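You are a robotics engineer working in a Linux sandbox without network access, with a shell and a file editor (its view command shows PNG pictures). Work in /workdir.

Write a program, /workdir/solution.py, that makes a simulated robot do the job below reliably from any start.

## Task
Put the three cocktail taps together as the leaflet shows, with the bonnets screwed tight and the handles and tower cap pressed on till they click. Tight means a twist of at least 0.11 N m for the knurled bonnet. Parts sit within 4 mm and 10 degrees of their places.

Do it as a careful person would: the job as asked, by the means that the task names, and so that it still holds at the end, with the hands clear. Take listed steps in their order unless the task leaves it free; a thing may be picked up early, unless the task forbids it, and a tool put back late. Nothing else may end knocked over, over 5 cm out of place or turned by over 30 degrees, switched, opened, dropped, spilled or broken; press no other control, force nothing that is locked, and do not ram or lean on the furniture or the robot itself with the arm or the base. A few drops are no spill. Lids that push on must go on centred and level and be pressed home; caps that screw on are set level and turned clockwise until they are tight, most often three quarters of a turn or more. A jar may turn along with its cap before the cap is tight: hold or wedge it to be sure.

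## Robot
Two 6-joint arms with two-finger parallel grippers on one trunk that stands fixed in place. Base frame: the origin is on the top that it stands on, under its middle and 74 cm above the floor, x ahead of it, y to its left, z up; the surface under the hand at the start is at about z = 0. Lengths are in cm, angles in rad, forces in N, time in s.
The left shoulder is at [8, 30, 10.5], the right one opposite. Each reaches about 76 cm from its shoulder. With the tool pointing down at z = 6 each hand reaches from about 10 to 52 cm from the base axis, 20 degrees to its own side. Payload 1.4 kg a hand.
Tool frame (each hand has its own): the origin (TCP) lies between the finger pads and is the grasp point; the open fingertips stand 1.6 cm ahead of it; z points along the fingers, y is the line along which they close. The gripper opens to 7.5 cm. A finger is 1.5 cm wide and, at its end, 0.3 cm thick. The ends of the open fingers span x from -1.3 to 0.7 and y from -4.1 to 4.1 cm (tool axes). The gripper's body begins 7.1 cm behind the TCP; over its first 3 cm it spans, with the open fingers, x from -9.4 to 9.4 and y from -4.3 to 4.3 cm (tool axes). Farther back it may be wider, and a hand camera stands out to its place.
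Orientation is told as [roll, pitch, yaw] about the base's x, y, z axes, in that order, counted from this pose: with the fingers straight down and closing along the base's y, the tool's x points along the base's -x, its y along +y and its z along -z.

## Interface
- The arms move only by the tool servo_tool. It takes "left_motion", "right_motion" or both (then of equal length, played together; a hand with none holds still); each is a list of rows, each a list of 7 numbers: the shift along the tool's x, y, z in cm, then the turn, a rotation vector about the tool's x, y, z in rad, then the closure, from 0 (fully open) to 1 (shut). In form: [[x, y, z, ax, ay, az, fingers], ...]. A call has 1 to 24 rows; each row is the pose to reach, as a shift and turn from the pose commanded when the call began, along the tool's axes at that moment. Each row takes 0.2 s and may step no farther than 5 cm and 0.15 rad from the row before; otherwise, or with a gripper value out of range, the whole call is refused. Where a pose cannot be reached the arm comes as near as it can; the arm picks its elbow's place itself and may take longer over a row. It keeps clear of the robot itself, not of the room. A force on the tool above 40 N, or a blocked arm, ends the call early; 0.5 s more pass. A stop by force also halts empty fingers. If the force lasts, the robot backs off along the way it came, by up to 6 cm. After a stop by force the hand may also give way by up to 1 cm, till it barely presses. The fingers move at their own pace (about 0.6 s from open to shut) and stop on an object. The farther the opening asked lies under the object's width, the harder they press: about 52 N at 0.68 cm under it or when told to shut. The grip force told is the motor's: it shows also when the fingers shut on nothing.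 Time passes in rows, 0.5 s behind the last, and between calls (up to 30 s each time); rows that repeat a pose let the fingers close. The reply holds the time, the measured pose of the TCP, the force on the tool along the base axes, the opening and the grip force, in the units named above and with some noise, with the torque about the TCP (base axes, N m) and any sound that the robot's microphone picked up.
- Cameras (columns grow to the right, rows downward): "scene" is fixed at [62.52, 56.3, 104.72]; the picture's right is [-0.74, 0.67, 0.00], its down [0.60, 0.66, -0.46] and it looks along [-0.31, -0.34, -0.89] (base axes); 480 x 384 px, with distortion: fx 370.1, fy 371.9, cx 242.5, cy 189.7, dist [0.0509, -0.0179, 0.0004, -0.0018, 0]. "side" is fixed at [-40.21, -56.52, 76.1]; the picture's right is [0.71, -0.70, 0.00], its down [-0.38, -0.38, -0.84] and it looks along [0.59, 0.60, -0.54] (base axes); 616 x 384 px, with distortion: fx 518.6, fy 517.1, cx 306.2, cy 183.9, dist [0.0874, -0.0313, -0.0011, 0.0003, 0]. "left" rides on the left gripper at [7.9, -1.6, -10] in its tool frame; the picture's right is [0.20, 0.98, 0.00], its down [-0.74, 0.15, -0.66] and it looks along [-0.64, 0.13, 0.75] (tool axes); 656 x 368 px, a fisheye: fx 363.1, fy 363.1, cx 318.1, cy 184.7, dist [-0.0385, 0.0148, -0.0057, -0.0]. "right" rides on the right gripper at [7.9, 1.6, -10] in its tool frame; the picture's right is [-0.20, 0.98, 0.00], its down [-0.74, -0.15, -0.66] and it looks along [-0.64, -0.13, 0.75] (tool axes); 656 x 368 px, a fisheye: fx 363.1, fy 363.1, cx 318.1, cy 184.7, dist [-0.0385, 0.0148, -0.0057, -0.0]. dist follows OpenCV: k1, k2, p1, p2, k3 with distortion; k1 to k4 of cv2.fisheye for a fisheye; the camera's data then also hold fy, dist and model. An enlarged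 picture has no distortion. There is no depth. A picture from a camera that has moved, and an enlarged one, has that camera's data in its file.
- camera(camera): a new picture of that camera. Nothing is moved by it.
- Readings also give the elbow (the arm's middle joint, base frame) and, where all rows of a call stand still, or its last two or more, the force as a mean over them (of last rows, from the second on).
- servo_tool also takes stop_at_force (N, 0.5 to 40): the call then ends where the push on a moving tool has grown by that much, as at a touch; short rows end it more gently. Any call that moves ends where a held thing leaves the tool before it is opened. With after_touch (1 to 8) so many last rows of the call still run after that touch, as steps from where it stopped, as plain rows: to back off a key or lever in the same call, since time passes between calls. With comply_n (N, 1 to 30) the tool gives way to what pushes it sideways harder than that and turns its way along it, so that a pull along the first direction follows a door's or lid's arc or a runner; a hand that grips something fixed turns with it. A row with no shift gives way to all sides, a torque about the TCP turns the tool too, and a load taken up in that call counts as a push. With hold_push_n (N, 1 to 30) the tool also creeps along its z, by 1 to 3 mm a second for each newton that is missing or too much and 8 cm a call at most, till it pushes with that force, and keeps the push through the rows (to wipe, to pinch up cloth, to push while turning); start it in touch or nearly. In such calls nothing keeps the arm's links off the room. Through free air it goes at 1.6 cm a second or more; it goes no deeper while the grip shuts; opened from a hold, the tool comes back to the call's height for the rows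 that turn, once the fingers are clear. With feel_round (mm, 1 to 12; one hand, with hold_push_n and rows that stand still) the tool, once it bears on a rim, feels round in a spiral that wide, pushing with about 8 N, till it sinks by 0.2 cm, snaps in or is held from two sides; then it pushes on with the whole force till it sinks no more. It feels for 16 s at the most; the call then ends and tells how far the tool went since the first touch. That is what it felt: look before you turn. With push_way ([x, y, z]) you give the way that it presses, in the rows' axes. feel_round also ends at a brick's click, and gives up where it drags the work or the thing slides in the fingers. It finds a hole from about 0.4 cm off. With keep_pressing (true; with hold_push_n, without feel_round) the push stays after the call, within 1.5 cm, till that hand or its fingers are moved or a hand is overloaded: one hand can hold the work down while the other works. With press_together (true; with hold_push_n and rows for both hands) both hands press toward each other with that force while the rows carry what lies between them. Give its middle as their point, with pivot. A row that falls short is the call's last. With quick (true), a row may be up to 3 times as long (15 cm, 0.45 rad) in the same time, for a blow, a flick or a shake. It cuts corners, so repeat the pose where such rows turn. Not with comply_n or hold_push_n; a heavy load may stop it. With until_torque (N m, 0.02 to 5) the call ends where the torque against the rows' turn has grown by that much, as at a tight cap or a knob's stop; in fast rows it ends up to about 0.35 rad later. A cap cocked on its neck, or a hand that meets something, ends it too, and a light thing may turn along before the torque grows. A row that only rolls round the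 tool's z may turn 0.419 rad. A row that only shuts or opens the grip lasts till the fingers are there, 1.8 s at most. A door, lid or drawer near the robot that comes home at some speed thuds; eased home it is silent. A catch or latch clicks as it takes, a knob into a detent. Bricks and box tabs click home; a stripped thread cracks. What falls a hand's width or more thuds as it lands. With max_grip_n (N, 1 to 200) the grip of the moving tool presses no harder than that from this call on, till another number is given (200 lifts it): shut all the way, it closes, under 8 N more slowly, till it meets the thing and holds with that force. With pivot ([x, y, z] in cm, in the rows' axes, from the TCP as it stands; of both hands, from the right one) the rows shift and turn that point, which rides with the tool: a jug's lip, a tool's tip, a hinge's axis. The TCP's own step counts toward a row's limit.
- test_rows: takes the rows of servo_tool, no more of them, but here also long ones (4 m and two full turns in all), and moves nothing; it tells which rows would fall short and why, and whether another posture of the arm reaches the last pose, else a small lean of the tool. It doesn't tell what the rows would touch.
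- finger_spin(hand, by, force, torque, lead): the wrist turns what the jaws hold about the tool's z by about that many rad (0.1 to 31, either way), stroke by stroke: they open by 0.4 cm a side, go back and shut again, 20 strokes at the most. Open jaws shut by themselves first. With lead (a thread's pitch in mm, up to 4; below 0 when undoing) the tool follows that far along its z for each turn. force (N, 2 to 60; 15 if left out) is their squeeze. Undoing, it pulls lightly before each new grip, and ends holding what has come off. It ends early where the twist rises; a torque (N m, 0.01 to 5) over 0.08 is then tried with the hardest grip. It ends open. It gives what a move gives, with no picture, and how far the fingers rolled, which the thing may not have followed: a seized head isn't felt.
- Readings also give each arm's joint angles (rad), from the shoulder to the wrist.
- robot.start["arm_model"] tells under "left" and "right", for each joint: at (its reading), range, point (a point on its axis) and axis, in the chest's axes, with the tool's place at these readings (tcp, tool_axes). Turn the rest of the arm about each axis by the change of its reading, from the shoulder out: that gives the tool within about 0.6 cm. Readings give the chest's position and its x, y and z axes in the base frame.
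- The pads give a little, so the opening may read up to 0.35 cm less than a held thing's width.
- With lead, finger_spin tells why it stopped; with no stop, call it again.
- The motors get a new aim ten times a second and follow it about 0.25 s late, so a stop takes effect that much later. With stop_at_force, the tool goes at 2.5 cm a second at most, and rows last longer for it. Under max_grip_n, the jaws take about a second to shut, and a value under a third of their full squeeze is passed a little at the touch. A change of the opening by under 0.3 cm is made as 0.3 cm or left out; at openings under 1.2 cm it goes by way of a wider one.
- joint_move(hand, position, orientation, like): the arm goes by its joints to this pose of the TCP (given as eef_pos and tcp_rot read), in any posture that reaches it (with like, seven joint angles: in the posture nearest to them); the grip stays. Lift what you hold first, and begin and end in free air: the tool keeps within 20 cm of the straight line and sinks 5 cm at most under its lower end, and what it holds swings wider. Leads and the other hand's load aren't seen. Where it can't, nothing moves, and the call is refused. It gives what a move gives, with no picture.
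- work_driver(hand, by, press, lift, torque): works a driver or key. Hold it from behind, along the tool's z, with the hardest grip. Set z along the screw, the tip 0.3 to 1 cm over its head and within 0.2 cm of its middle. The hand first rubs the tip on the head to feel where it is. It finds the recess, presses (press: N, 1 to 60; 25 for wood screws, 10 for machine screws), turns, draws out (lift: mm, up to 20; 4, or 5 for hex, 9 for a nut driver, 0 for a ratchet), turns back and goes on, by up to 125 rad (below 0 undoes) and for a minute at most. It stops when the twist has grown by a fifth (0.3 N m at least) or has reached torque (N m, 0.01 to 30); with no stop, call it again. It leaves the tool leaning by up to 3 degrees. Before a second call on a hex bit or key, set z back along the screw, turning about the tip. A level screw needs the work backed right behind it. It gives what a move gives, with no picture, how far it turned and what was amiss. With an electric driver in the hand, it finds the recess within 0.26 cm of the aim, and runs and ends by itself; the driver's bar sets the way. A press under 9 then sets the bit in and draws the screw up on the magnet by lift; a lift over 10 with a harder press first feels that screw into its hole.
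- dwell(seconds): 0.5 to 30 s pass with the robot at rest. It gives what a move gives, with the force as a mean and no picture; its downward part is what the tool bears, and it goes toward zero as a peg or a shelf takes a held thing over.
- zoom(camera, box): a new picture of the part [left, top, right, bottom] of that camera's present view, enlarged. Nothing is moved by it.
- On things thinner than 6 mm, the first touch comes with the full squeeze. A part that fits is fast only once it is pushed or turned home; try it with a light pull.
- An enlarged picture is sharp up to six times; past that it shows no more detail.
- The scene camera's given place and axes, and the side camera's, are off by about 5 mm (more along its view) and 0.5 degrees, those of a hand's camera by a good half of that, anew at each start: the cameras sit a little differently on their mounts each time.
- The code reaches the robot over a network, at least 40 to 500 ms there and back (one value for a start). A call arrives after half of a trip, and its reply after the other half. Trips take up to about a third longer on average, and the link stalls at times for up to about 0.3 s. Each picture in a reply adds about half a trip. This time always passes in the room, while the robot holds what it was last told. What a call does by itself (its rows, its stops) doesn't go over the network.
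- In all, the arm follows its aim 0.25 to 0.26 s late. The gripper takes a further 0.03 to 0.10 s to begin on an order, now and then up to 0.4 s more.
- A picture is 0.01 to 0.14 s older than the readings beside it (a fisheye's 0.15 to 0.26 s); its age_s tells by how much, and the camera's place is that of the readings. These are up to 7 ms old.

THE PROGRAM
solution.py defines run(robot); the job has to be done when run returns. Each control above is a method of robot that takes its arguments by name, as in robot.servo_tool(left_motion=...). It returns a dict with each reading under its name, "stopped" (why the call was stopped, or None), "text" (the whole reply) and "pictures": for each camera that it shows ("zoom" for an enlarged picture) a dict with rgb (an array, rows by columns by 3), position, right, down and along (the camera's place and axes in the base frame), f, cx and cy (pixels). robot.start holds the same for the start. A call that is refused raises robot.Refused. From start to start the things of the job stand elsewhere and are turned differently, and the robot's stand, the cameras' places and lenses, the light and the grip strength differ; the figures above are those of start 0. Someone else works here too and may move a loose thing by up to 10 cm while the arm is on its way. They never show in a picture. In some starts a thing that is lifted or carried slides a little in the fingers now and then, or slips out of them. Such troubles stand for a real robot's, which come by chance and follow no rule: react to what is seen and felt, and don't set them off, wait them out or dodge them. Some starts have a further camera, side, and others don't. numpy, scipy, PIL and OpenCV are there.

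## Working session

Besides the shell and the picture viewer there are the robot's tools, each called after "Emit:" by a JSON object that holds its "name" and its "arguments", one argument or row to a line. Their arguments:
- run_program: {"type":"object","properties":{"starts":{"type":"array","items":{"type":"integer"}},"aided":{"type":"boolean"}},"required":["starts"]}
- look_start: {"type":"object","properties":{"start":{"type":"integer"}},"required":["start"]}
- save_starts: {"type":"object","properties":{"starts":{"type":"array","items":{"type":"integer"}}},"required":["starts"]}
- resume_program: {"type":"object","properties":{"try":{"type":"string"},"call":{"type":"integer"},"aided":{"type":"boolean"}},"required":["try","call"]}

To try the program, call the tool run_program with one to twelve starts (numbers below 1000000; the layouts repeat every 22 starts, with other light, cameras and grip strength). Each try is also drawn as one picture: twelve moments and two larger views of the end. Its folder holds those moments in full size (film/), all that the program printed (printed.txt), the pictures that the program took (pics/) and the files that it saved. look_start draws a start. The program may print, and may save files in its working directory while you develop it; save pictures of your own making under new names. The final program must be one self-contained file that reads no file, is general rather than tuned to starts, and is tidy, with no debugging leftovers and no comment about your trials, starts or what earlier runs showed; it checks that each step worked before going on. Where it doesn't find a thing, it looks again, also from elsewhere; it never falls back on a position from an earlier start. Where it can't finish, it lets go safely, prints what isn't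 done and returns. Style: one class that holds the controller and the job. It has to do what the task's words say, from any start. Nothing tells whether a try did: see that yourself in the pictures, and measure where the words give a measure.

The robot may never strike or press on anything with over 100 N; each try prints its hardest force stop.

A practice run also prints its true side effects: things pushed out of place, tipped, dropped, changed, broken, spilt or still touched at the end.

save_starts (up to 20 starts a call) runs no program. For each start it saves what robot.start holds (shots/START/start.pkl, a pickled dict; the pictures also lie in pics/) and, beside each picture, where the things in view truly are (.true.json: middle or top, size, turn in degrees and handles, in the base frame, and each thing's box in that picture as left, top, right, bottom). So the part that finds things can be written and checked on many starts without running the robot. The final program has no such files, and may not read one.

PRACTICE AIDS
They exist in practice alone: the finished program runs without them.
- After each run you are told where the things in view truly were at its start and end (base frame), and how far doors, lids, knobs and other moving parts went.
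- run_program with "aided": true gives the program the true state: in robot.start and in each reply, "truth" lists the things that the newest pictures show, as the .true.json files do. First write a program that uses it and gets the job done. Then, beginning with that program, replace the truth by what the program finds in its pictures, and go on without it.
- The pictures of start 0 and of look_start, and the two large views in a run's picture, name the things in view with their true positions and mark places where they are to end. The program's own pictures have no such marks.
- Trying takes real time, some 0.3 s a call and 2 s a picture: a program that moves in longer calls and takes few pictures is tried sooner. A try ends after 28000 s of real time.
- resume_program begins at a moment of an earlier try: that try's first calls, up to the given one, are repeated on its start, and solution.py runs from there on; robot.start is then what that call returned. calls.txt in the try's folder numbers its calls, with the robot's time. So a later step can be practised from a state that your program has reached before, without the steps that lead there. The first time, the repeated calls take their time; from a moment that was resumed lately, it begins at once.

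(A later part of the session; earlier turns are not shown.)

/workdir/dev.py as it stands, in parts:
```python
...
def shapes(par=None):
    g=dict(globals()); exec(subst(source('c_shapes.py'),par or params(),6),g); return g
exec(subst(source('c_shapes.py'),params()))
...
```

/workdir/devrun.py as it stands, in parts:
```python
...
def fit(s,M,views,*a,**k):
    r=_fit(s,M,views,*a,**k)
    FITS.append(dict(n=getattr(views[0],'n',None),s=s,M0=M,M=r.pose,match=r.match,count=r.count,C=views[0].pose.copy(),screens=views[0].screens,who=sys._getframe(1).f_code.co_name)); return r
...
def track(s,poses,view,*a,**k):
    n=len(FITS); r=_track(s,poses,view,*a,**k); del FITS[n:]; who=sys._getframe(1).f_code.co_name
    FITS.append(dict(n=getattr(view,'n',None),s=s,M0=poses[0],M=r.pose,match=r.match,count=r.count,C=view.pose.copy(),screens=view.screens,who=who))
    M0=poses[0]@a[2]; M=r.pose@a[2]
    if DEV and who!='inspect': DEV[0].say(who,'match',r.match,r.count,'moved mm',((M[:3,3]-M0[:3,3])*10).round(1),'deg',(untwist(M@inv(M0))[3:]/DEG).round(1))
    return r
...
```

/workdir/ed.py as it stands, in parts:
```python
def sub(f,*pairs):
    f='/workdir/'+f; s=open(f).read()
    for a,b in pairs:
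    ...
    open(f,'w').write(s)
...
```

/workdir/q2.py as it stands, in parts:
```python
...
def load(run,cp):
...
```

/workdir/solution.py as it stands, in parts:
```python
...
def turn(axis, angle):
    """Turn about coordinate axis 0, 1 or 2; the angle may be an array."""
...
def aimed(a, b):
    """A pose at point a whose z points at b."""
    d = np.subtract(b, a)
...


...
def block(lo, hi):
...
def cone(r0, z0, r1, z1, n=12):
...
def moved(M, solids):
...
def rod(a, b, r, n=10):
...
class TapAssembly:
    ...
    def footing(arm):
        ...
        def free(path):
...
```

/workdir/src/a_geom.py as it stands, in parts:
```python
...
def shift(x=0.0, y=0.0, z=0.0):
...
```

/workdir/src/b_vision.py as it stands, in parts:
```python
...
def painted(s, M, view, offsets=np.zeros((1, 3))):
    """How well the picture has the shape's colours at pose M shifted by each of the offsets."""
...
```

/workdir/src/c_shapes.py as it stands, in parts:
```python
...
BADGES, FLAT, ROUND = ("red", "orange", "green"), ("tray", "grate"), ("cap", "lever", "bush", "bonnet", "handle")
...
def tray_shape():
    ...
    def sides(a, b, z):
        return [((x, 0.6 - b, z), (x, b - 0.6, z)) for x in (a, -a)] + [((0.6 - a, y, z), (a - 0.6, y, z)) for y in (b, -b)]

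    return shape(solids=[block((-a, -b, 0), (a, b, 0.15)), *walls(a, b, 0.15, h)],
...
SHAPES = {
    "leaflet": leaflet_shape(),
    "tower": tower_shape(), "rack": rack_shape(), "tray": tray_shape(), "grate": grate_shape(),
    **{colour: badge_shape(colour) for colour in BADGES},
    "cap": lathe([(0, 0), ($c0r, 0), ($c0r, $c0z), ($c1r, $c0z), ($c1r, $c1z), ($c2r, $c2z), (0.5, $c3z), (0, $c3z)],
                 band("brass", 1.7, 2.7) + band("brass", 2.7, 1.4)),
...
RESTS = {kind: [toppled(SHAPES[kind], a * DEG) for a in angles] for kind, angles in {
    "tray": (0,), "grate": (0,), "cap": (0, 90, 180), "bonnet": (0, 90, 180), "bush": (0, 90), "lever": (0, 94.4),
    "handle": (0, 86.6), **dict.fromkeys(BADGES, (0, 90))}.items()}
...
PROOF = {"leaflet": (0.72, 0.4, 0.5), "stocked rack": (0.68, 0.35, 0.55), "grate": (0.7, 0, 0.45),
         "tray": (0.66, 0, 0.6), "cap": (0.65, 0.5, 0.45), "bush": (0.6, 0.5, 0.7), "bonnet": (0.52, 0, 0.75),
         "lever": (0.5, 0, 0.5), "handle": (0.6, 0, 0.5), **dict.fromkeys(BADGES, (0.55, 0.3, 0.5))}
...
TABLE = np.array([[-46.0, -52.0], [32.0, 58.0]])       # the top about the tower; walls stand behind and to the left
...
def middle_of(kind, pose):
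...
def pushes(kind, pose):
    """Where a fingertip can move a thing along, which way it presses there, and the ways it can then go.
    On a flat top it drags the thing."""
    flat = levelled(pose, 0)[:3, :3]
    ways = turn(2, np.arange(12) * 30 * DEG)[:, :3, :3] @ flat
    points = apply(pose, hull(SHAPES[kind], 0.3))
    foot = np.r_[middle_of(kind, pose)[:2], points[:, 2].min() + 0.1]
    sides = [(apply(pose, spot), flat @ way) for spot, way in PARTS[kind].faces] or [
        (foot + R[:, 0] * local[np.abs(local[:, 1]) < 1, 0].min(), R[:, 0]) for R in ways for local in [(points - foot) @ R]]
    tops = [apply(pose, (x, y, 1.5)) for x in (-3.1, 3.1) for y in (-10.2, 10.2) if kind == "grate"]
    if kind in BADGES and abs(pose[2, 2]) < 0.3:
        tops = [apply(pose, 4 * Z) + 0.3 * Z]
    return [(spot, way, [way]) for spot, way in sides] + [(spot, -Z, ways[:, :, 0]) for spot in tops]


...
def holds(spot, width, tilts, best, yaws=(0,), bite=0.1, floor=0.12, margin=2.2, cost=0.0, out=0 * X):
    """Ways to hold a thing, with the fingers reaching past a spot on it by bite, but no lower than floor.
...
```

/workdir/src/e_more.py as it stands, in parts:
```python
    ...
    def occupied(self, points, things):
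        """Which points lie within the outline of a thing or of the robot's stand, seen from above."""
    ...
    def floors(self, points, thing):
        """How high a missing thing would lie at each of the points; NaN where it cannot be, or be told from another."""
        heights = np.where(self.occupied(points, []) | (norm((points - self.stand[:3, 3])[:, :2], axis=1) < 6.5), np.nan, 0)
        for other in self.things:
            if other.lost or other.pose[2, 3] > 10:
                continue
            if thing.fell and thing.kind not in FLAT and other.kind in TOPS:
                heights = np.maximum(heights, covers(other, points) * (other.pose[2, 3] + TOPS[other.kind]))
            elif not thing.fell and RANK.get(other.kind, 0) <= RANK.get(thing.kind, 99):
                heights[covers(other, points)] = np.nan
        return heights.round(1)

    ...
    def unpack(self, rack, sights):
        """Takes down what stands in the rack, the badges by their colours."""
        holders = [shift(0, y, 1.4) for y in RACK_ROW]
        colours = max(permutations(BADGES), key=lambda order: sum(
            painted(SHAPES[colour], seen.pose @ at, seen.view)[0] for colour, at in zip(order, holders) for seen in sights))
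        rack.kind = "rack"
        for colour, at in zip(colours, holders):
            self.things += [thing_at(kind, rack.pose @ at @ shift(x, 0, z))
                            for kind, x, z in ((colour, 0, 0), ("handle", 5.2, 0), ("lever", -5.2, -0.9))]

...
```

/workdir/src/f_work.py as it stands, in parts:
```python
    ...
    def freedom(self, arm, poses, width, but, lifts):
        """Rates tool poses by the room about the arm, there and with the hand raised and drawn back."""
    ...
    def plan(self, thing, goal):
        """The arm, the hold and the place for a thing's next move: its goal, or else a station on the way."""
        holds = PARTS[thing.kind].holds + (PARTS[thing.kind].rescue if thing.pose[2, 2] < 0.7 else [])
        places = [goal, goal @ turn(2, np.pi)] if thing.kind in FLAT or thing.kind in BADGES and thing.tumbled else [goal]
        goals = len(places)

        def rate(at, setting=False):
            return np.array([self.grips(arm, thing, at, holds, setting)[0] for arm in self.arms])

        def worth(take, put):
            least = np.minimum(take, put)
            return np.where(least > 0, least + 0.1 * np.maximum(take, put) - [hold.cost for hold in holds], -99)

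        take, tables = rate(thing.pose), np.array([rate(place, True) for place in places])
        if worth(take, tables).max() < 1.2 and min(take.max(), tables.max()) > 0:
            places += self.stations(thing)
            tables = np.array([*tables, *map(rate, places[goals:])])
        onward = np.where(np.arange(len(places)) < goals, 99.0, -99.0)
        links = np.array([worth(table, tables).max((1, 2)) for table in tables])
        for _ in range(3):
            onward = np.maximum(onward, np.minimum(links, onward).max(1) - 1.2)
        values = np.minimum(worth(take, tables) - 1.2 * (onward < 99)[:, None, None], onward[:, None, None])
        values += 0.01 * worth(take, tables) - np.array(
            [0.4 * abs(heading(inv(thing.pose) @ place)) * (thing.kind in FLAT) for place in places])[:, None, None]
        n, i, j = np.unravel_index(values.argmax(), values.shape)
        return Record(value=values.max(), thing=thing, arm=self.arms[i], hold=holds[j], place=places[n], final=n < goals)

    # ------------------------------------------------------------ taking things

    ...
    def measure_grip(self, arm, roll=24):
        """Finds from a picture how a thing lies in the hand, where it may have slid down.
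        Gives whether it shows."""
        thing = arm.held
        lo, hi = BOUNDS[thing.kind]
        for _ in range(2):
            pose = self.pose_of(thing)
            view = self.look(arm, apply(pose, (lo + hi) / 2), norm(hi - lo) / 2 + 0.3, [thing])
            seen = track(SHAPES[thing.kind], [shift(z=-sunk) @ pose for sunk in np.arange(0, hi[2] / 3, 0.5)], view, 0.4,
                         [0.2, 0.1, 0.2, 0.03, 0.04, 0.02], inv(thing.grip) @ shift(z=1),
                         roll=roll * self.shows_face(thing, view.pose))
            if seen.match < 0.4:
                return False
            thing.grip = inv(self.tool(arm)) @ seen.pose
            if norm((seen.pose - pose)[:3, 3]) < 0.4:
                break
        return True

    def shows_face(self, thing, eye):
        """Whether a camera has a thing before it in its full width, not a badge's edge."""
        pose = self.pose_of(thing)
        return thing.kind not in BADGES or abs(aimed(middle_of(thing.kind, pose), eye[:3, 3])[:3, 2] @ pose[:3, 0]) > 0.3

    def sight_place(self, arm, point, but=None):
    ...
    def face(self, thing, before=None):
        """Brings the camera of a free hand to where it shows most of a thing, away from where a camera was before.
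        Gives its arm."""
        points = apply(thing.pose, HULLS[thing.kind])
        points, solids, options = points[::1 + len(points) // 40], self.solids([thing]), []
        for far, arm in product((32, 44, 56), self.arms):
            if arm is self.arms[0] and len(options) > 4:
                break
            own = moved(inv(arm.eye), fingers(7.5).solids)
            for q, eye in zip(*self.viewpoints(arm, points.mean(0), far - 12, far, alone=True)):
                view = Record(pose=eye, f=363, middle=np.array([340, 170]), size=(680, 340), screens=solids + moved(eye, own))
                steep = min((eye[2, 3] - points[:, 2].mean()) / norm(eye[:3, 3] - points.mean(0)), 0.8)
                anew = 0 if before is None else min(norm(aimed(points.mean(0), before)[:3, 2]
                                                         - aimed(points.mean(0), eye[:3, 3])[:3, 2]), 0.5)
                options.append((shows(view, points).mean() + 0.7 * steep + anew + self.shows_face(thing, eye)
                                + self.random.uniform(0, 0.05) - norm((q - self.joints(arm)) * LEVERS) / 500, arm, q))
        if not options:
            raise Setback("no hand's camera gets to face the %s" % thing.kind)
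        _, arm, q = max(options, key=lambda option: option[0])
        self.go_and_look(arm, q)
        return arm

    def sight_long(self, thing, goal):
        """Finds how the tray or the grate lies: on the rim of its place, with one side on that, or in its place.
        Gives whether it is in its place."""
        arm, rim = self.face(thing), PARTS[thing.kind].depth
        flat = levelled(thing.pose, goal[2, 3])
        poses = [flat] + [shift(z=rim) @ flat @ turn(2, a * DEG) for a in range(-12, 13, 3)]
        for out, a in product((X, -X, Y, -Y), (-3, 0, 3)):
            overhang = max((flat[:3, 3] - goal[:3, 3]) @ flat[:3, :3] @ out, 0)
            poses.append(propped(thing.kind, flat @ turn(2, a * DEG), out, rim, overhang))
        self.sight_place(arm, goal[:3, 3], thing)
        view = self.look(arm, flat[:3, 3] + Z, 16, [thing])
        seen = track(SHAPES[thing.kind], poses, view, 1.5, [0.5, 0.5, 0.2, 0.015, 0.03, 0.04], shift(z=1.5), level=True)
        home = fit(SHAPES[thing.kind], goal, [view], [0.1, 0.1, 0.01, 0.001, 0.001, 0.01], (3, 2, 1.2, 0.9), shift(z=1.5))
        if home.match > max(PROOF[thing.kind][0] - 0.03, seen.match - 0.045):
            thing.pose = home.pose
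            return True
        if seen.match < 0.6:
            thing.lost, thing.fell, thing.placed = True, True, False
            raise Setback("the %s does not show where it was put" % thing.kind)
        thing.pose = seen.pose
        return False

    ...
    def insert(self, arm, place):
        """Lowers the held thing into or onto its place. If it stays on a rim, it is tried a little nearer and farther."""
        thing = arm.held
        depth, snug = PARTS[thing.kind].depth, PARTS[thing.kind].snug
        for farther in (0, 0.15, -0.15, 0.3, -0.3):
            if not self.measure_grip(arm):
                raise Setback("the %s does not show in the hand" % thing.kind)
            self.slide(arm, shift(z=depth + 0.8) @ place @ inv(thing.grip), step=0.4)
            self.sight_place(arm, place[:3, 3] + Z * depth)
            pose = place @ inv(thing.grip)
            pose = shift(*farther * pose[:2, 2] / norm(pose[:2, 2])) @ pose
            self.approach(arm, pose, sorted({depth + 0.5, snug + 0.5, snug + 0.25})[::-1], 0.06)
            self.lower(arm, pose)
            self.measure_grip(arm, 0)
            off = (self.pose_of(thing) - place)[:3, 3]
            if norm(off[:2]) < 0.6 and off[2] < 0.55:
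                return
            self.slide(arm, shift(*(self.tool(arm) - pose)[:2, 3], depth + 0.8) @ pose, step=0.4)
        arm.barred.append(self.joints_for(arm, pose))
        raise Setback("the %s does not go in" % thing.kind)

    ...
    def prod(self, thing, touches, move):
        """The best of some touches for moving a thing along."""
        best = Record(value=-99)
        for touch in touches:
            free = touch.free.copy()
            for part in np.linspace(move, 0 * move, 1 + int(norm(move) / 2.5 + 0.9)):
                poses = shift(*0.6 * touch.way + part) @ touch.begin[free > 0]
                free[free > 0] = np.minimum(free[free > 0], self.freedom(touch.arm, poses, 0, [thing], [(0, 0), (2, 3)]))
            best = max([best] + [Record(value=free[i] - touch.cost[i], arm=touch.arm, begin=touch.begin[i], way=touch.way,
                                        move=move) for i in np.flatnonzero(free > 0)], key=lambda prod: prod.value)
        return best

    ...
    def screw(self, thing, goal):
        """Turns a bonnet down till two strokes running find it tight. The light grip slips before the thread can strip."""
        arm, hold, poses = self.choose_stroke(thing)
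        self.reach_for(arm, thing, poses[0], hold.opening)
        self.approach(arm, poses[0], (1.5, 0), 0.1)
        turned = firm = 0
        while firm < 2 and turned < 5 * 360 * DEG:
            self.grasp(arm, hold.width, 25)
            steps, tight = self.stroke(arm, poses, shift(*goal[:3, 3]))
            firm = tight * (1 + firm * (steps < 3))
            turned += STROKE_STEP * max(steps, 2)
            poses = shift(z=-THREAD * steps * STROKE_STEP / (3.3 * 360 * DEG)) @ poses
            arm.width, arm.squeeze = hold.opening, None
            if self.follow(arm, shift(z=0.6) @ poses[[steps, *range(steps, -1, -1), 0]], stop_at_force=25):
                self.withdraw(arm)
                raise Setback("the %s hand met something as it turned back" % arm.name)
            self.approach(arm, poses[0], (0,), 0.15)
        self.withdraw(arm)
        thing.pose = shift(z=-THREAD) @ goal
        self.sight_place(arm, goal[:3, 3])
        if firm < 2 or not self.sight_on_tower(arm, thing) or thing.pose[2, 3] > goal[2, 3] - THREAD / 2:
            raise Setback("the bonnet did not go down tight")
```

View /workdir/view/a.png

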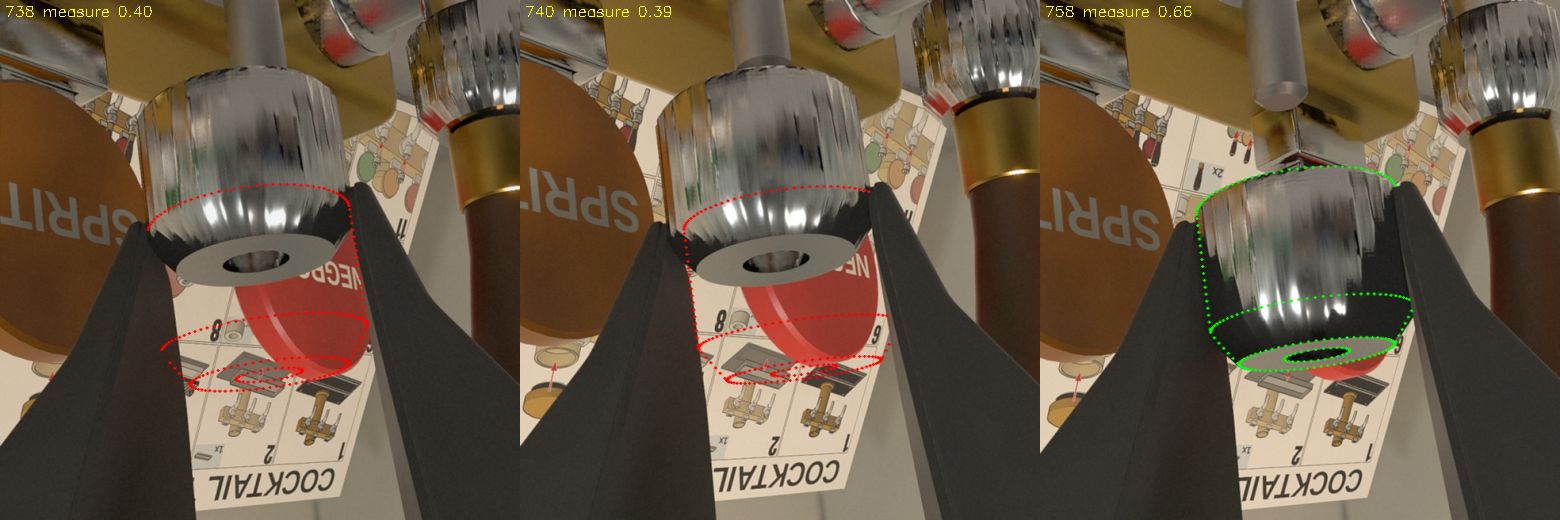

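```bash
cd /workdir && cat > e1.py <<'EOF'
from ed import sub, swap
sub('f_work.py','''        seen = track(SHAPES[thing.kind], poses, view, 1.5, [0.5, 0.5, 0.2, 0.015, 0.03, 0.04], shift(z=1.5), level=True)
''','''        seen = track(SHAPES[thing.kind], poses, view, 1.5, [0.5, 0.5, 0.03, 0.003, 0.006, 0.04], shift(z=1.5), level=True)
''')
sub('f_work.py','''        if seen.match < 0.6:
''','''        if seen.match < PROOF[thing.kind][0] - 0.04:
''')
sub('c_shapes.py','"tray": (0.66, 0, 0.6)','"tray": (0.7, 0, 0.6)')
EOF
cat ed.py; python3 e1.py; cat src/a_geom.py
```

```text
def sub(f,*pairs):
    f='/workdir/'+f; s=open(f).read()
    for a,b in pairs:
        assert s.count(a)==1,(a,s.count(a)); s=s.replace(a,b)
    open(f,'w').write(s)
def swap(f,start,end,new):
    f='/workdir/'+f; s=open(f).read(); assert s.count(start)==1,(start,s.count(start)); i=s.index(start); j=s.index(end,i+len(start)) if end else len(s)
    open(f,'w').write(s[:i]+new+s[j:])
"""Assembles three cocktail taps on their tower, in the order of the leaflet.

Lengths are in cm, angles in rad unless a name says otherwise. Poses are 4 x 4 matrices.
The world frame stands on the table under the tower's column: x to the tower's back,
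y to its left, z up. Things are found by fitting the edges of their shapes to pictures.
"""
from itertools import islice, permutations, product, takewhile
from types import SimpleNamespace as Record

import cv2
import numpy as np
from numpy.linalg import inv, norm
from scipy.ndimage import maximum_filter
from scipy.optimize import least_squares
from scipy.sparse import csr_matrix
from scipy.sparse.csgraph import dijkstra
from scipy.spatial import ConvexHull, KDTree
from scipy.spatial.distance import cdist
from scipy.spatial.transform import Rotation

X, Y, Z = np.eye(3)
DEG = np.pi / 180


def altered(record, **changes):
    return Record(**{**vars(record), **changes})


# ---------------------------------------------------------------- poses

def shift(x=0.0, y=0.0, z=0.0):
    M = np.eye(4)
    M[:3, 3] = x, y, z
    return M


def turn(axis, angle):
    """Turn about coordinate axis 0, 1 or 2; the angle may be an array."""
    angle = np.asarray(angle, float)
    M = np.broadcast_to(np.eye(4), angle.shape + (4, 4)).copy()
    i, j = (axis + 1) % 3, (axis + 2) % 3
    M[..., i, i] = M[..., j, j] = np.cos(angle)
    M[..., j, i] = np.sin(angle)
    M[..., i, j] = -np.sin(angle)
    return M


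def twist(v):
    """Pose of a shift and a rotation vector."""
    M = shift(*v[:3])
    M[:3, :3] = cv2.Rodrigues(np.array(v[3:], float))[0]
    return M


def untwist(M):
    return np.concatenate([M[..., :3, 3], Rotation.from_matrix(M[..., :3, :3]).as_rotvec()], -1)


def apply(M, points):
    return np.asarray(points, float) @ M[:3, :3].T + M[:3, 3]


def heading(M):
    return np.arctan2(M[1, 0], M[0, 0]) if abs(M[2, 2]) > 0.7 else np.arctan2(M[1, 2], M[0, 2])


def levelled(M, z):
    """The upright pose at height z that is nearest to M."""
    return shift(M[0, 3], M[1, 3], z) @ turn(2, heading(M))


def pointing(tilt, yaw):
    """Tool axes that point down and lean forward by tilt, facing yaw (both in degrees)."""
    return turn(2, np.multiply(yaw, DEG)) @ turn(1, np.pi - np.multiply(tilt, DEG))


def aimed(a, b):
    """A pose at point a whose z points at b."""
    d = np.subtract(b, a)
    return shift(*a) @ turn(2, np.arctan2(d[1], d[0])) @ turn(1, np.arccos(d[2] / norm(d)))


def line(A, B, step=0.5, angle=0.04):
    """Poses on the straight way from A to B, both included."""
    v = untwist(inv(A) @ B)
    n = max(1, int(np.ceil(max(norm(v[:3]) / step, norm(v[3:]) / angle))))
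    return np.array([A @ twist(v * k / n) for k in range(n + 1)])


# ---------------------------------------------------------------- arm

SIDE = {"left": 1, "right": -1}
SHOULDER, UPPER_ARM, FOREARM, WRIST, TOOL = (2.0, 0.0, 10.5), 26.40, 25.22, 7.39, (4.35, 0.0, 16.67)
LIMITS = np.array([[-2.0, -1.535, 0.1, -1.29, -1.53, -2.055], [2.0, 2.05, 2.81, 1.775, 1.53, 2.055]])
LEVERS = np.array([45.0, 45.0, 35.0, 25.0, 20.0, 14.0])     # how far each joint's turn moves the hand
STIFFNESS = np.array([200.0, 200.0, 200.0, 10.0, 10.0, 10.0])     # N m per rad that a joint lags
# An arm's flaws: shift and turn of its foot, offsets of joints two to six, sag of joints two to five per N m.
USUAL_FLAWS = np.r_[[0.0] * 11, 0.06 * DEG, 0.12 * DEG, 0.4 * DEG, 0.5 * DEG]
FLAW_SPREAD = np.r_[1.5, 1.5, 0.8, 0.015, 0.015, 0.05, [0.04] * 5, 0.05 * DEG, 0.08 * DEG, 0.2 * DEG, 0.3 * DEG]


def chain(q):
    """Frames of the six joints and the tool, in the arm's own frame, for joint angles q."""
    q = np.asarray(q)
    links = (np.eye(4), shift(*SHOULDER), shift(z=UPPER_ARM), shift(z=FOREARM), shift(z=WRIST), np.eye(4))
    frames = [np.eye(4)]
    for i, (link, axis) in enumerate(zip(links, (2, 1, 1, 1, 0, 2))):
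        frames.append(frames[-1] @ link @ turn(axis, q[..., i]))
    return frames[1:] + [frames[-1] @ shift(*TOOL)]


def solve_joints(M):
    """Joint angles for tool poses in the arm's own frame; NaN where they are too far."""
    R = M[..., :3, :3]
    wrist = M[..., :3, 3] - R @ TOOL
    swing = np.arctan2(wrist[..., 1], wrist[..., 0])
    R = turn(2, -swing)[..., :3, :3] @ R
    pitch = np.arctan2(-R[..., 0, 2], -R[..., 2, 2]) + np.pi
    r = np.hypot(wrist[..., 0], wrist[..., 1]) - SHOULDER[0] - WRIST * np.sin(pitch)
    z = wrist[..., 2] - SHOULDER[2] - WRIST * np.cos(pitch)
    c = (r * r + z * z - UPPER_ARM ** 2 - FOREARM ** 2) / (2 * UPPER_ARM * FOREARM)
    elbow = np.arccos(np.where(np.abs(c) <= 1, c, np.nan))
    lift = np.arctan2(r, z) - np.arctan2(FOREARM * np.sin(elbow), UPPER_ARM + FOREARM * np.cos(elbow))
    return np.stack([swing, lift, elbow, pitch - lift - elbow, -np.arcsin(np.clip(R[..., 1, 2], -1, 1)),
                     np.arctan2(R[..., 1, 0], R[..., 1, 1])], -1)


def spaced(path, step):
    """Postures along a path of postures, at most a step apart."""
    return np.vstack([np.linspace(a, b, 1 + int(norm((b - a) * LEVERS) / step), endpoint=False)
                      for a, b in zip(path, path[1:])] + [path[-1]])


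def cheapest_way(q, toll, free):
    """The cheapest free way from the first of some postures to the second, from neighbour to neighbour."""
    lengths, others = KDTree(q * LEVERS).query(q * LEVERS, min(len(q), 24))
    costs = (lengths ** 1.2 * (toll[:, None] + toll[others])).ravel()
    graph = csr_matrix((costs, others.ravel(), np.arange(len(q) + 1) * others.shape[1]), (len(q),) * 2)
    graph, tried = graph.maximum(graph.T), set()
    while len(tried) < len(q):
        total, onward = dijkstra(graph, indices=1, return_predecessors=True)
        if total[0] > 1e9:
            break
        way = [0]
        while way[-1] != 1:
            way.append(onward[way[-1]])
        new = set(zip(way, way[1:])) - tried
        tried |= new
        stuck = [(i, j) for i, j in new if not free(q[[i, j]])]
        if not stuck:
            return q[way]
        for i, j in stuck:
            graph[i, j] = graph[j, i] = 2e9
    return None


def near_any(q, postures):
    """Which of the postures q lie close to any of some others."""
    return (norm((q[..., None, :] - np.reshape(postures, (-1, 6))) * LEVERS, axis=-1) < 3).any(-1)


def gravity_torques(q):
    """What the links' weight asks of joints two to five (N m)."""
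    F = chain(q)
    at = [f[..., :3, 3] for f in F]
    masses = ((1, (at[1] + at[2]) / 2, 1.3), (2, (at[2] + at[3]) / 2, 1.0), (3, at[4], 0.4),
              (4, (F[6] @ [-3.5, 0, -12, 1])[..., :3], 1.05))
    return np.stack([sum((F[i][..., :3, axis] * np.cross(c - at[i], -0.098 * m * Z)).sum(-1)
                         for j, c, m in masses if j >= i)
                     for i, axis in ((1, 1), (2, 1), (3, 1), (4, 0))], -1)


def give(q):
    """How far beyond a posture the soft joints have to aim for each newton that the tool is to press down."""
    return (chain(q)[6][2, 3] - chain(q + 0.01 * np.eye(6))[6][:, 2, 3]) / STIFFNESS


def read_pose(reply, hand):
    """The tool's pose as read, in the arm's own frame."""
    M = shift(*(np.array(reply[hand + "_eef_pos"]) - [6, 30 * SIDE[hand], 0]))
    M[:3, :3] = Rotation.from_euler("xyz", reply[hand + "_tcp_rot"]).as_matrix() @ np.diag([-1.0, 1.0, -1.0])
    return M


def hand_balls(hand, width):
    """Balls (x, y, z, radius) in the tool frame that make up the gripper."""
    finger = [(x, y, z, r) for xs, y, z, r in (
        ((0.3, -0.45), 0.15, 1.4, 0.2), ((0.2, -0.5, -1.2), 0.22, 0.6, 0.3), ((0.1, -1, -2.1), 0.35, -0.7, 0.42),
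        ((-0.1, -1.7, -3.3), 0.75, -2.2, 0.7), ((-0.4, -2.3, -4.4), 1.25, -3.8, 1.0),
        ((-0.6, -3.2, -6, -8.5), 1.4, -5.5, 1.2)) for x in xs]
    s = -SIDE[hand]
    return np.array([(x, k * (y + width / 2), z, r) for k in (1, -1) for x, y, z, r in finger]
                    + [(x, y, -7.4, 1.65) for x in (-8.4, -6.5, -4.5, -2.6, -0.7) for y in (-2.9, 0, 2.9)]
                    + [(-4.35, 0, z, 3.1) for z in (-10.5, -13, -15.5, -18)]
                    + [(x, s * x / 5, -12, 0.9) for x in (-0.5, 1.5, 3.5, 5.5)] + [(8.35, s * 1.6, -10.9, 1.7)])


FINGER_BALLS = 36
LINK_BALLS = {1: [(0, 0, z, 4.0) for z in (18, 22, 26)],
              2: [(-2, 0, z, 4.5) for z in (4, 9, 14, 19)],
              3: [(0, 0, 0, 3.6), (-4.5, 0, 2.5, 3.0), (-6.0, 0, WRIST, 3.4)]}
# The robot itself keeps these balls about its hand off these capsules (end, end, radius) about its stand.
GUARD = np.vstack([np.linspace((*a, r), (*b, r), 4) * [1, k, 1, 1] for k in (1, -1) for a, b, r in (
    ((0.1, 3.8, 1.2), (0.2, 6.0, -6.2), 1.05), ((-1.4, 3.4, -1.2), (-7.7, 5.3, -6.6), 1.85))]
    + [(9.0, y, z, 1.2) for y in (-1.9, 1.9) for z in (-8.4, -11.2)])
STAND = [((6.3, 22.3, 3.3), (6.3, 37.4, 3.3), 3.5), ((6, 30, 9), (6, 30, 10.3), 5.9), ((0, 0, 0), (0, 0, 1.3), 5.6),
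         ((1.1, 0, 7), (-25, 0, 66), 2.0)]


def leeway(hand, q):
    """How much nearer to its stand the robot lets a hand come from each posture."""
    tool = shift(6, 30 * SIDE[hand]) @ chain(q)[6]
    middles = GUARD[:, :3] @ np.swapaxes(tool[:, :3, :3], 1, 2) + tool[:, None, :3, 3]
    middles[..., 1] = np.abs(middles[..., 1])
    gaps = []
    for a, b, radius in STAND:
        along, off = np.subtract(b, a), middles - a
        gaps.append(norm(off - np.clip(off @ along / (along @ along), 0, 1)[..., None] * along, axis=2) - radius)
    return (np.min(gaps, 0) - GUARD[:, 3]).min(1)


# ---------------------------------------------------------------- convex solids, as rows (normal, offset)

def block(lo, hi):
    return np.c_[np.vstack([np.eye(3), -np.eye(3)]), np.r_[hi, -np.array(lo)]]


def cone(r0, z0, r1, z1, n=12):
    t = np.arange(n) * 2 * np.pi / n
    slope = (r1 - r0) / (z1 - z0)
    sides = np.c_[np.cos(t), np.sin(t), np.tile([-slope, r0 * np.cos(np.pi / n) - slope * z0], (n, 1))]
    return np.vstack([sides / np.hypot(1, slope), [0, 0, 1, z1], [0, 0, -1, -z0]])


def moved(M, solids):
    return [np.c_[S[:, :3] @ M[:3, :3].T, S[:, 3] + S[:, :3] @ M[:3, :3].T @ M[:3, 3]] for S in solids]


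def rod(a, b, r, n=10):
    return moved(aimed(a, b), [cone(r, 0, r, norm(np.subtract(b, a)), n)])[0]


def distance(points, solids):
    """How far each point is from the nearest solid, or a little less."""
    S = np.vstack(solids)
    first = np.cumsum([0] + [len(s) for s in solids[:-1]])
    return np.concatenate([np.maximum.reduceat(some @ S[:, :3].T - S[:, 3], first, 1).min(1)
                           for some in np.array_split(points, 1 + len(points) // 2000)])


def hidden(points, eye, solids, slack=0.04):
    """Which points lie behind a solid, seen from eye."""
    if not solids:
        return np.zeros(len(points), bool)
    S = np.vstack(solids)
    first = np.cumsum([0] + [len(s) for s in solids[:-1]])
    along = (eye - points) @ S[:, :3].T
    t = (S[:, 3] - slack - points @ S[:, :3].T) / np.where(np.abs(along) < 1e-9, 1e-9, along)
    enter = np.maximum.reduceat(np.where(along < -1e-9, t, 0), first, 1)
    leave = np.minimum.reduceat(np.where(along >= -1e-9, t, 1), first, 1)
    return (np.maximum(enter, 0) < np.minimum(leave, 1)).any(1)Traceback (most recent call last):
  File "/workdir/e1.py", line 2, in <module>
    sub('f_work.py','''        seen = track(SHAPES[thing.kind], poses, view, 1.5, [0.5, 0.5, 0.2, 0.015, 0.03, 0.04], shift(z=1.5), level=True)
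    ~~~^^^^^^^^^^^^^^^^^^^^^^^^^^^^^^^^^^^^^^^^^^^^^^^^^^^^^^^^^^^^^^^^^^^^^^^^^^^^^^^^^^^^^^^^^^^^^^^^^^^^^^^^^^^^^^^^^^^^^^^^^^^^^^^^^^^^^^^^
    ''','''        seen = track(SHAPES[thing.kind], poses, view, 1.5, [0.5, 0.5, 0.03, 0.003, 0.006, 0.04], shift(z=1.5), level=True)
    ^^^^^^^^^^^^^^^^^^^^^^^^^^^^^^^^^^^^^^^^^^^^^^^^^^^^^^^^^^^^^^^^^^^^^^^^^^^^^^^^^^^^^^^^^^^^^^^^^^^^^^^^^^^^^^^^^^^^^^^^^^^^^^^^^
    ''')
    ^^^^
  File "/workdir/ed.py", line 2, in sub
    f='/workdir/'+f; s=open(f).read()
                       ~~~~^^^
FileNotFoundError: [Errno 2] No such file or directory: '/workdir/f_work.py'
```

```bash
cd /workdir && sed -n 1,150p src/b_vision.py; cat build.py x6.py
```

```text
# ---------------------------------------------------------------- shapes and their edges

def shape(solids=(), lines=(), soft=(), rings=(), cones=(), paint=()):
    """lines: (a, b); soft: lines that look sharp only from afar; rings: (middle, axis, r, the normals (outward,
    along) of the two faces that meet there); cones, seen by their outline: (a, b, ra, rb); paint: (colour, point)."""
    return Record(solids=list(solids), lines=list(lines), soft=list(soft), rings=list(rings), cones=list(cones),
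                  paint=list(paint), disc=None, pitch=0)


def joined(*parts):
    """One shape of several (pose, shape)."""
    whole = shape()
    for M, s in parts:
        whole.solids += moved(M, s.solids)
        whole.lines += [apply(M, ends) for ends in s.lines]
        whole.rings += [(apply(M, c), M[:3, :3] @ axis, *rest) for c, axis, *rest in s.rings]
        whole.cones += [(apply(M, a), apply(M, b), ra, rb) for a, b, ra, rb in s.cones]
        whole.paint += [(colour, apply(M, p)) for colour, p in s.paint]
    return whole


def lathe(profile, paint=()):
    """A shape turned about z. Its profile of (r, z) runs up the outside and in over the top."""
    profile = np.array(profile, float)
    normals = np.diff(profile, axis=0)[:, ::-1] * [1, -1]
    normals /= norm(normals, axis=1, keepdims=True)
    rising = [(a, b) for a, b in zip(profile, profile[1:]) if b[1] > a[1]]
    return shape(solids=[cone(*a, *b) for a, b in rising],
                 rings=[(Z * z, Z, r, (m, n)) for (r, z), m, n in zip(profile[1:], normals, normals[1:]) if m @ n < 0.87],
                 cones=[(Z * a[1], Z * b[1], a[0], b[0]) for a, b in rising], paint=paint)


def ring(middle, r):
    return middle, Z, r, ((0, 1), (0, 1))


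def frame(x0, x1, y0, y1, z):
    corners = [(x0, y0, z), (x1, y0, z), (x1, y1, z), (x0, y1, z)]
    return list(zip(corners, corners[1:] + corners[:1]))


def walls(a, b, thickness, height):
    """The four walls of a box that reaches a and b from its middle."""
    return [block((x, -b, 0), (x + thickness, b, height)) for x in (a - thickness, -a)] \
        + [block((-a, y, 0), (a, y + thickness, height)) for y in (b - thickness, -b)]


def rounded(lo, hi, r):
    """A block with rounded edges."""
    B = block(lo, hi)
    bevels = [np.r_[B[i, :3] + B[j, :3], B[i, 3] + B[j, 3] - 0.6 * r] * 0.5 ** 0.5
              for i in range(6) for j in range(i) if i % 3 != j % 3]
    corners = list(product(*zip(np.add(lo, r), np.subtract(hi, r))))
    return shape(solids=[np.vstack([B] + bevels)],
                 cones=[(a, b, r, r) for a, b in product(corners, corners)
                        if a < b and np.not_equal(a, b).sum() == 1])


def edges(s, eye, step):
    """Points along the shape's edges and outlines as seen from eye, and their directions."""
    lines = np.reshape(s.lines + (s.soft if norm(eye) > 45 else []), (-1, 2, 3))
    if s.cones:
        a, b, ra, rb = (np.array(v, float).reshape(len(v), -1) for v in zip(*s.cones))
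        length = norm(b - a, axis=1, keepdims=True)
        d = (b - a) / length
        height = ((eye - a) * d).sum(1, keepdims=True)
        u = eye - a - height * d
        far = norm(u, axis=1, keepdims=True) + 1e-9
        c = (ra + (rb - ra) * height / length) / far
        for k in (1, -1):
            w = (c * u + k * np.sqrt(np.maximum(1 - c * c, 0)) * np.cross(d, u)) / far
            lines = np.vstack([lines, np.stack([a + ra * w, b + rb * w], 1)[np.abs(c[:, 0]) < 0.98]])

    def spread(lengths):
        n = np.maximum(np.round(lengths / step), 1).astype(int)
        i = np.repeat(np.arange(len(n)), n)
        return i, ((np.arange(len(i)) - (np.cumsum(n) - n)[i] + 0.5) / n[i])[:, None]

    d = lines[:, 1] - lines[:, 0]
    i, t = spread(norm(d, axis=1))
    points, ways = lines[i, 0] + t * d[i], d[i]
    if s.rings:
        middle, axis, r, faces = (np.array(v, float) for v in zip(*s.rings))
        u = np.cross(axis, Y)
        u /= norm(u, axis=1, keepdims=True)
        i, t = spread(2 * np.pi * r)
        out = np.cos(2 * np.pi * t) * u[i] + np.sin(2 * np.pi * t) * np.cross(axis, u)[i]
        rim = middle[i] + r[i, None] * out
        facing = (faces[i] @ np.stack([out, axis[i]], 1) @ (eye - rim)[..., None]).max((1, 2)) > 0
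        points, ways = np.vstack([points, rim[facing]]), np.vstack([ways, np.cross(axis[i], out)[facing]])
    return points, ways / norm(ways, axis=1, keepdims=True)


def hull(s, step):
    """Points all over the shape."""
    return np.vstack([edges(s, eye, step)[0] for eye in ((50, 0, 40), (0, -50, -40))] + [c[:2] for c in s.cones])


def toppled(s, angle):
    """The pose of a shape that is tipped over by an angle and lies on the table."""
    return shift(z=-apply(turn(1, angle), hull(s, 0.2))[:, 2].min()) @ turn(1, angle)


# ---------------------------------------------------------------- pictures

def make_view(picture):
    """A pinhole picture with the camera's pose in the base frame."""
    C = shift(*picture["position"])
    C[:3, :3] = Rotation.from_matrix(np.array([picture[k] for k in ("right", "down", "along")]).T).as_matrix()
    rgb = cv2.GaussianBlur(np.ascontiguousarray(picture["rgb"]).astype(np.float32), (0, 0), 0.6)
    return Record(rgb=rgb, tone=np.sqrt(rgb + 4), f=picture["f"], middle=np.array([picture["cx"], picture["cy"]]),
                  size=np.array(rgb.shape[1::-1]), pose=C, screens=[], maps={})


def project(view, points):
    return view.middle + view.f * points[..., :2] / np.maximum(points[..., 2:], 1e-3)


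def shows(view, points):
    """Which points of the world show in a view."""
    Q = apply(inv(view.pose), points)
    uv = project(view, Q)
    ok = (Q[:, 2] > 5) & ((uv > 0) & (uv < view.size)).all(1)
    ok[ok] = ~hidden(points[ok], view.pose[:3, 3], view.screens)
    return ok


def outline(s, M, view, spacing, clip=True):
    """The shape's edge points that show in the view: in its own frame, in the camera's,
    in pixels, and their normals in the picture."""
    N = inv(view.pose) @ M
    eye = inv(N)[:3, 3]
    P, D = edges(s, eye, spacing * norm(eye) / view.f)
    Q = apply(N, P)
    uv = project(view, Q)
    ok = Q[:, 2] > 2
    if clip:
        ok &= ((uv > 3) & (uv < view.size - 4)).all(1)
    ok[ok] = ~hidden(P[ok], eye, s.solids + moved(inv(M), view.screens))
    tangent = project(view, Q[ok] + 0.01 * D[ok] @ N[:3, :3].T) - uv[ok]
    tangent /= norm(tangent, axis=1, keepdims=True) + 1e-12
    return P[ok], Q[ok], uv[ok], tangent[:, ::-1] * [1, -1]


def edge_peaks(view, uv, normal, reach):
    """Offsets along the normals at which the picture has edges, and their weights."""
    k = np.arange(-reach - 1, reach + 1.01, 0.5)
    across = uv[:, None] + k[None, :, None] * normal[:, None]
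import sys,re,json,glob
par=json.load(open('/workdir/params.json'))
src=''.join(open(f).read() for f in sorted(glob.glob('/workdir/src/*.py')))
src=re.sub(r'\$(\w+)',lambda m:repr(round(float(par[m.group(1)]),2)),src)
for f in sys.argv[1:]: src+='\n'+open('/workdir/'+f).read()
open('/workdir/solution.py','w').write(src); compile(src,'solution.py','exec'); print(src.count('\n'),'lines')
def experiment(d):
    if not STATE: assert d.persist(d.get_ready,3) and d.persist(d.survey,4); d.checkpoint('ready')
    def go(n):
        for step in STEPS:
            step=[(k,g) for k,g in step if any(k==k2 and norm((g-g2)[:3,3])<1 for k2,g2 in d.todo)]
            for kind,goal in (d.best_order(step) if len(step)>1 else step):
                d.say('STEP',kind,goal[:3,3]); d.mount(kind,goal); d.checkpoint('done '+kind)
    d.persist(go,1); d.persist(d.stand_back,4); print('LEFT',[k for k,g in d.todo])
```

```bash
cd /workdir && cat > e1.py <<'EOF'
from ed import sub, swap
sub('src/f_work.py',('[0.5, 0.5, 0.2, 0.015, 0.03, 0.04]','[0.5, 0.5, 0.03, 0.003, 0.006, 0.04]'),
 ('''        if seen.match < 0.6:
''','''        if seen.match < PROOF[thing.kind][0] - 0.04:
'''))
sub('src/c_shapes.py',('"tray": (0.66, 0, 0.6)','"tray": (0.7, 0, 0.6)'))
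EOF
python3 e1.py; python3 build.py; python3 - <<'EOF'
import re,ast
s=open('/workdir/solution.py').read()
t=ast.parse(s)
names=[n.name for n in ast.walk(t) if isinstance(n,(ast.FunctionDef,))]+[x.id for n in t.body if isinstance(n,ast.Assign) for tt in n.targets for x in ast.walk(tt) if isinstance(x,ast.Name)]
for n in sorted(set(names)):
    c=len(re.findall(r'\b'+n+r'\b',s))
    if c<2: print('unused',n)
for n in t.body:
    if isinstance(n,(ast.Import,ast.ImportFrom)):
        for a in n.names:
            k=(a.asname or a.name)
            if len(re.findall(r'\b'+k+r'\b',s))<2: print('unused import',k)
L=s.splitlines(); print(sum(len(l)>120 for l in L), max(map(len,L)))
for i,l in enumerate(L):
    if len(l)>120: print(i+1,len(l),l.strip()[:60])
EOF
python3 -m pyflakes solution.py 2>&1 | head
```

```text
2208 lines
unused __init__
17 128
292 122 rings=[(Z * z, Z, r, (m, n)) for (r, z), m, n in zip(profile
686 124 return [((x, 0.6 - b, z), (x, b - 0.6, z)) for x in (a, -a)]
796 125 (foot + R[:, 0] * local[np.abs(local[:, 1]) < 1, 0].min(), R
1214 128 S for y in (30, -30) for S in moved(shift(6, y), [cone(4, 0,
1280 124 heights = np.where(self.occupied(points, []) | (norm((points
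1441 124 painted(SHAPES[colour], seen.pose @ at, seen.view)[0] for co
1546 122 places = [goal, goal @ turn(2, np.pi)] if thing.kind in FLAT
1568 121 return Record(value=values.max(), thing=thing, arm=self.arms
1654 121 seen = track(SHAPES[thing.kind], [shift(z=-sunk) @ pose for 
1667 121 return thing.kind not in BADGES or abs(aimed(middle_of(thing
1706 126 view = Record(pose=eye, f=363, middle=np.array([340, 170]), 
1729 122 seen = track(SHAPES[thing.kind], poses, view, 1.5, [0.5, 0.5
1730 122 home = fit(SHAPES[thing.kind], goal, [view], [0.1, 0.1, 0.01
1774 122 """Lowers the held thing into or onto its place. If it stays
1985 121 free[free > 0] = np.minimum(free[free > 0], self.freedom(tou
1986 122 best = max([best] + [Record(value=free[i] - touch.cost[i], a
2022 123 """Turns a bonnet down till two strokes running find it tigh
python3.13: No module named pyflakes
```

```bash
cd /workdir && cat > e1.py <<'EOF'
from ed import sub, swap
sub('src/b_vision.py',('''                 rings=[(Z * z, Z, r, (m, n)) for (r, z), m, n in zip(profile[1:], normals, normals[1:]) if m @ n < 0.87],
''','''                 rings=[(Z * z, Z, r, (m, n))
                        for (r, z), m, n in zip(profile[1:], normals, normals[1:]) if m @ n < 0.87],
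'''))
sub('src/c_shapes.py',('''        return [((x, 0.6 - b, z), (x, b - 0.6, z)) for x in (a, -a)] + [((0.6 - a, y, z), (a - 0.6, y, z)) for y in (b, -b)]
''','''        return [((x, 0.6 - b, z), (x, b - 0.6, z)) for x in (a, -a)] \\
            + [((0.6 - a, y, z), (a - 0.6, y, z)) for y in (b, -b)]
'''),('''        (foot + R[:, 0] * local[np.abs(local[:, 1]) < 1, 0].min(), R[:, 0]) for R in ways for local in [(points - foot) @ R]]
''','''        (foot + R[:, 0] * local[np.abs(local[:, 1]) < 1, 0].min(), R[:, 0])
        for R, local in zip(ways, (points - foot) @ ways)]
'''))
sub('src/e_look.py',('''        self.room = [np.array([[-1.0, 0, 0, -TABLE[1][0]]]), np.array([[0, -1.0, 0, -TABLE[1][1]]])] \\
            + moved(self.stand, [cone(4.5, 0, 4.5, 10), rod((0, 0, 7), (-25, 0, 66), 3)] + [
                S for y in (30, -30) for S in moved(shift(6, y), [cone(4, 0, 6.5, 16), block((-3.6, -10, 0), (3.6, 10, 0.2))])])
''','''        foot = [cone(4, 0, 6.5, 16), block((-3.6, -10, 0), (3.6, 10, 0.2))]
        mast = [cone(4.5, 0, 4.5, 10), rod((0, 0, 7), (-25, 0, 66), 3)]
        self.room = [np.array([[-1.0, 0, 0, -TABLE[1][0]]]), np.array([[0, -1.0, 0, -TABLE[1][1]]])] \\
            + moved(self.stand, mast + [S for arm in self.arms for S in moved(self.footing(arm), foot)])
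'''))
sub('src/e_more.py',('''        heights = np.where(self.occupied(points, []) | (norm((points - self.stand[:3, 3])[:, :2], axis=1) < 6.5), np.nan, 0)
''','''        taken = self.occupied(points, []) | (norm((points - self.stand[:3, 3])[:, :2], axis=1) < 6.5)
        heights = np.where(taken, np.nan, 0)
'''),('''            painted(SHAPES[colour], seen.pose @ at, seen.view)[0] for colour, at in zip(order, holders) for seen in sights))
''','''            painted(SHAPES[colour], seen.pose @ at, seen.view)[0]
            for colour, at in zip(order, holders) for seen in sights))
'''))
sub('src/f_work.py',('''        places = [goal, goal @ turn(2, np.pi)] if thing.kind in FLAT or thing.kind in BADGES and thing.tumbled else [goal]
''','''        either_way = thing.kind in FLAT or thing.kind in BADGES and thing.tumbled
        places = [goal, goal @ turn(2, np.pi)] if either_way else [goal]
'''),('''        return Record(value=values.max(), thing=thing, arm=self.arms[i], hold=holds[j], place=places[n], final=n < goals)
''','''        return Record(value=values.max(), thing=thing, arm=self.arms[i], hold=holds[j], place=places[n],
                      final=n < goals)
'''),('''            seen = track(SHAPES[thing.kind], [shift(z=-sunk) @ pose for sunk in np.arange(0, hi[2] / 3, 0.5)], view, 0.4,
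                         [0.2, 0.1, 0.2, 0.03, 0.04, 0.02], inv(thing.grip) @ shift(z=1),
                         roll=roll * self.shows_face(thing, view.pose))
''','''            poses = [shift(z=-sunk) @ pose for sunk in np.arange(0, hi[2] / 3, 0.5)]
            seen = track(SHAPES[thing.kind], poses, view, 0.4, [0.2, 0.1, 0.2, 0.03, 0.04, 0.02],
                         inv(thing.grip) @ shift(z=1), roll=roll * self.shows_face(thing, view.pose))
'''),('''        return thing.kind not in BADGES or abs(aimed(middle_of(thing.kind, pose), eye[:3, 3])[:3, 2] @ pose[:3, 0]) > 0.3
''','''        ray = aimed(middle_of(thing.kind, pose), eye[:3, 3])[:3, 2]
        return thing.kind not in BADGES or abs(ray @ pose[:3, 0]) > 0.3
'''),('''                view = Record(pose=eye, f=363, middle=np.array([340, 170]), size=(680, 340), screens=solids + moved(eye, own))
''','''                view = Record(pose=eye, f=arm.lens["f"], middle=np.array([340, 170]), size=(680, 340),
                              screens=solids + moved(eye, own))
'''),('''        seen = track(SHAPES[thing.kind], poses, view, 1.5, [0.5, 0.5, 0.03, 0.003, 0.006, 0.04], shift(z=1.5), level=True)
        home = fit(SHAPES[thing.kind], goal, [view], [0.1, 0.1, 0.01, 0.001, 0.001, 0.01], (3, 2, 1.2, 0.9), shift(z=1.5))
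''','''        s, pivot = SHAPES[thing.kind], shift(z=1.5)
        seen = track(s, poses, view, 1.5, [0.5, 0.5, 0.03, 0.003, 0.006, 0.04], pivot, level=True)
        home = fit(s, goal, [view], [0.1, 0.1, 0.01, 0.001, 0.001, 0.01], (3, 2, 1.2, 0.9), pivot)
'''),('''        """Lowers the held thing into or onto its place. If it stays on a rim, it is tried a little nearer and farther."""
''','''        """Lowers the held thing into or onto its place. If it stays on a rim, it is tried nearer and farther."""
'''),('''                free[free > 0] = np.minimum(free[free > 0], self.freedom(touch.arm, poses, 0, [thing], [(0, 0), (2, 3)]))
            best = max([best] + [Record(value=free[i] - touch.cost[i], arm=touch.arm, begin=touch.begin[i], way=touch.way,
                                        move=move) for i in np.flatnonzero(free > 0)], key=lambda prod: prod.value)
''','''                room = self.freedom(touch.arm, poses, 0, [thing], [(0, 0), (2, 3)])
                free[free > 0] = np.minimum(free[free > 0], room)
            prods = [Record(value=free[i] - touch.cost[i], arm=touch.arm, begin=touch.begin[i], way=touch.way, move=move)
                     for i in np.flatnonzero(free > 0)]
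            best = max(best, best, *prods, key=lambda prod: prod.value)
'''),('''        """Turns a bonnet down till two strokes running find it tight. The light grip slips before the thread can strip."""
''','''        """Turns a bonnet down till two strokes running find it tight.
        The light grip slips before the thread can strip."""
'''))
sub('src/f_work.py',('''            prods = [Record(value=free[i] - touch.cost[i], arm=touch.arm, begin=touch.begin[i], way=touch.way, move=move)
                     for i in np.flatnonzero(free > 0)]
            best = max(best, best, *prods, key=lambda prod: prod.value)
''','''            prods = [Record(value=free[i] - touch.cost[i], arm=touch.arm, begin=touch.begin[i], way=touch.way,
                            move=move) for i in np.flatnonzero(free > 0)]
            best = max([best, *prods], key=lambda prod: prod.value)
'''))
EOF
python3 e1.py; python3 build.py; awk 'length>120' solution.py | wc -l; python3 - <<'EOF'
import sys; sys.path.insert(0,'/workdir')
import solution as s, numpy as np
print(len(s.pushes('bonnet',s.shift(1,2,0)@s.RESTS['bonnet'][1])), s.pushes('bonnet',s.shift(1,2,0)@s.RESTS['bonnet'][1])[:2])
import importlib.util
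sp=importlib.util.spec_from_file_location('o','/workdir/runs/045_start20/solution.py'); o=importlib.util.module_from_spec(sp); sp.loader.exec_module(o)
print(o.pushes('bonnet',s.shift(1,2,0)@s.RESTS['bonnet'][1])[:2])
import pickle; st=pickle.load(open('/workdir/shots/0/start.pkl','rb')); print(st['pictures']['left']['f'])
EOF
python3 build.py devrun.py x6.py
```

```text
2222 lines
0
12 [(array([1.        , 2.        , 0.10058496]), array([1., 0., 0.]), [array([1., 0., 0.])]), (array([0.65579184, 1.16618603, 0.10058496]), array([0.8660254, 0.5      , 0.       ]), [array([0.8660254, 0.5      , 0.       ])])]
[(array([1. , 2. , 0.1]), array([1., 0., 0.]), [array([1., 0., 0.])]), (array([0.66, 1.17, 0.1 ]), array([0.87, 0.5 , 0.  ]), [array([0.87, 0.5 , 0.  ])])]
363.1
2369 lines
```

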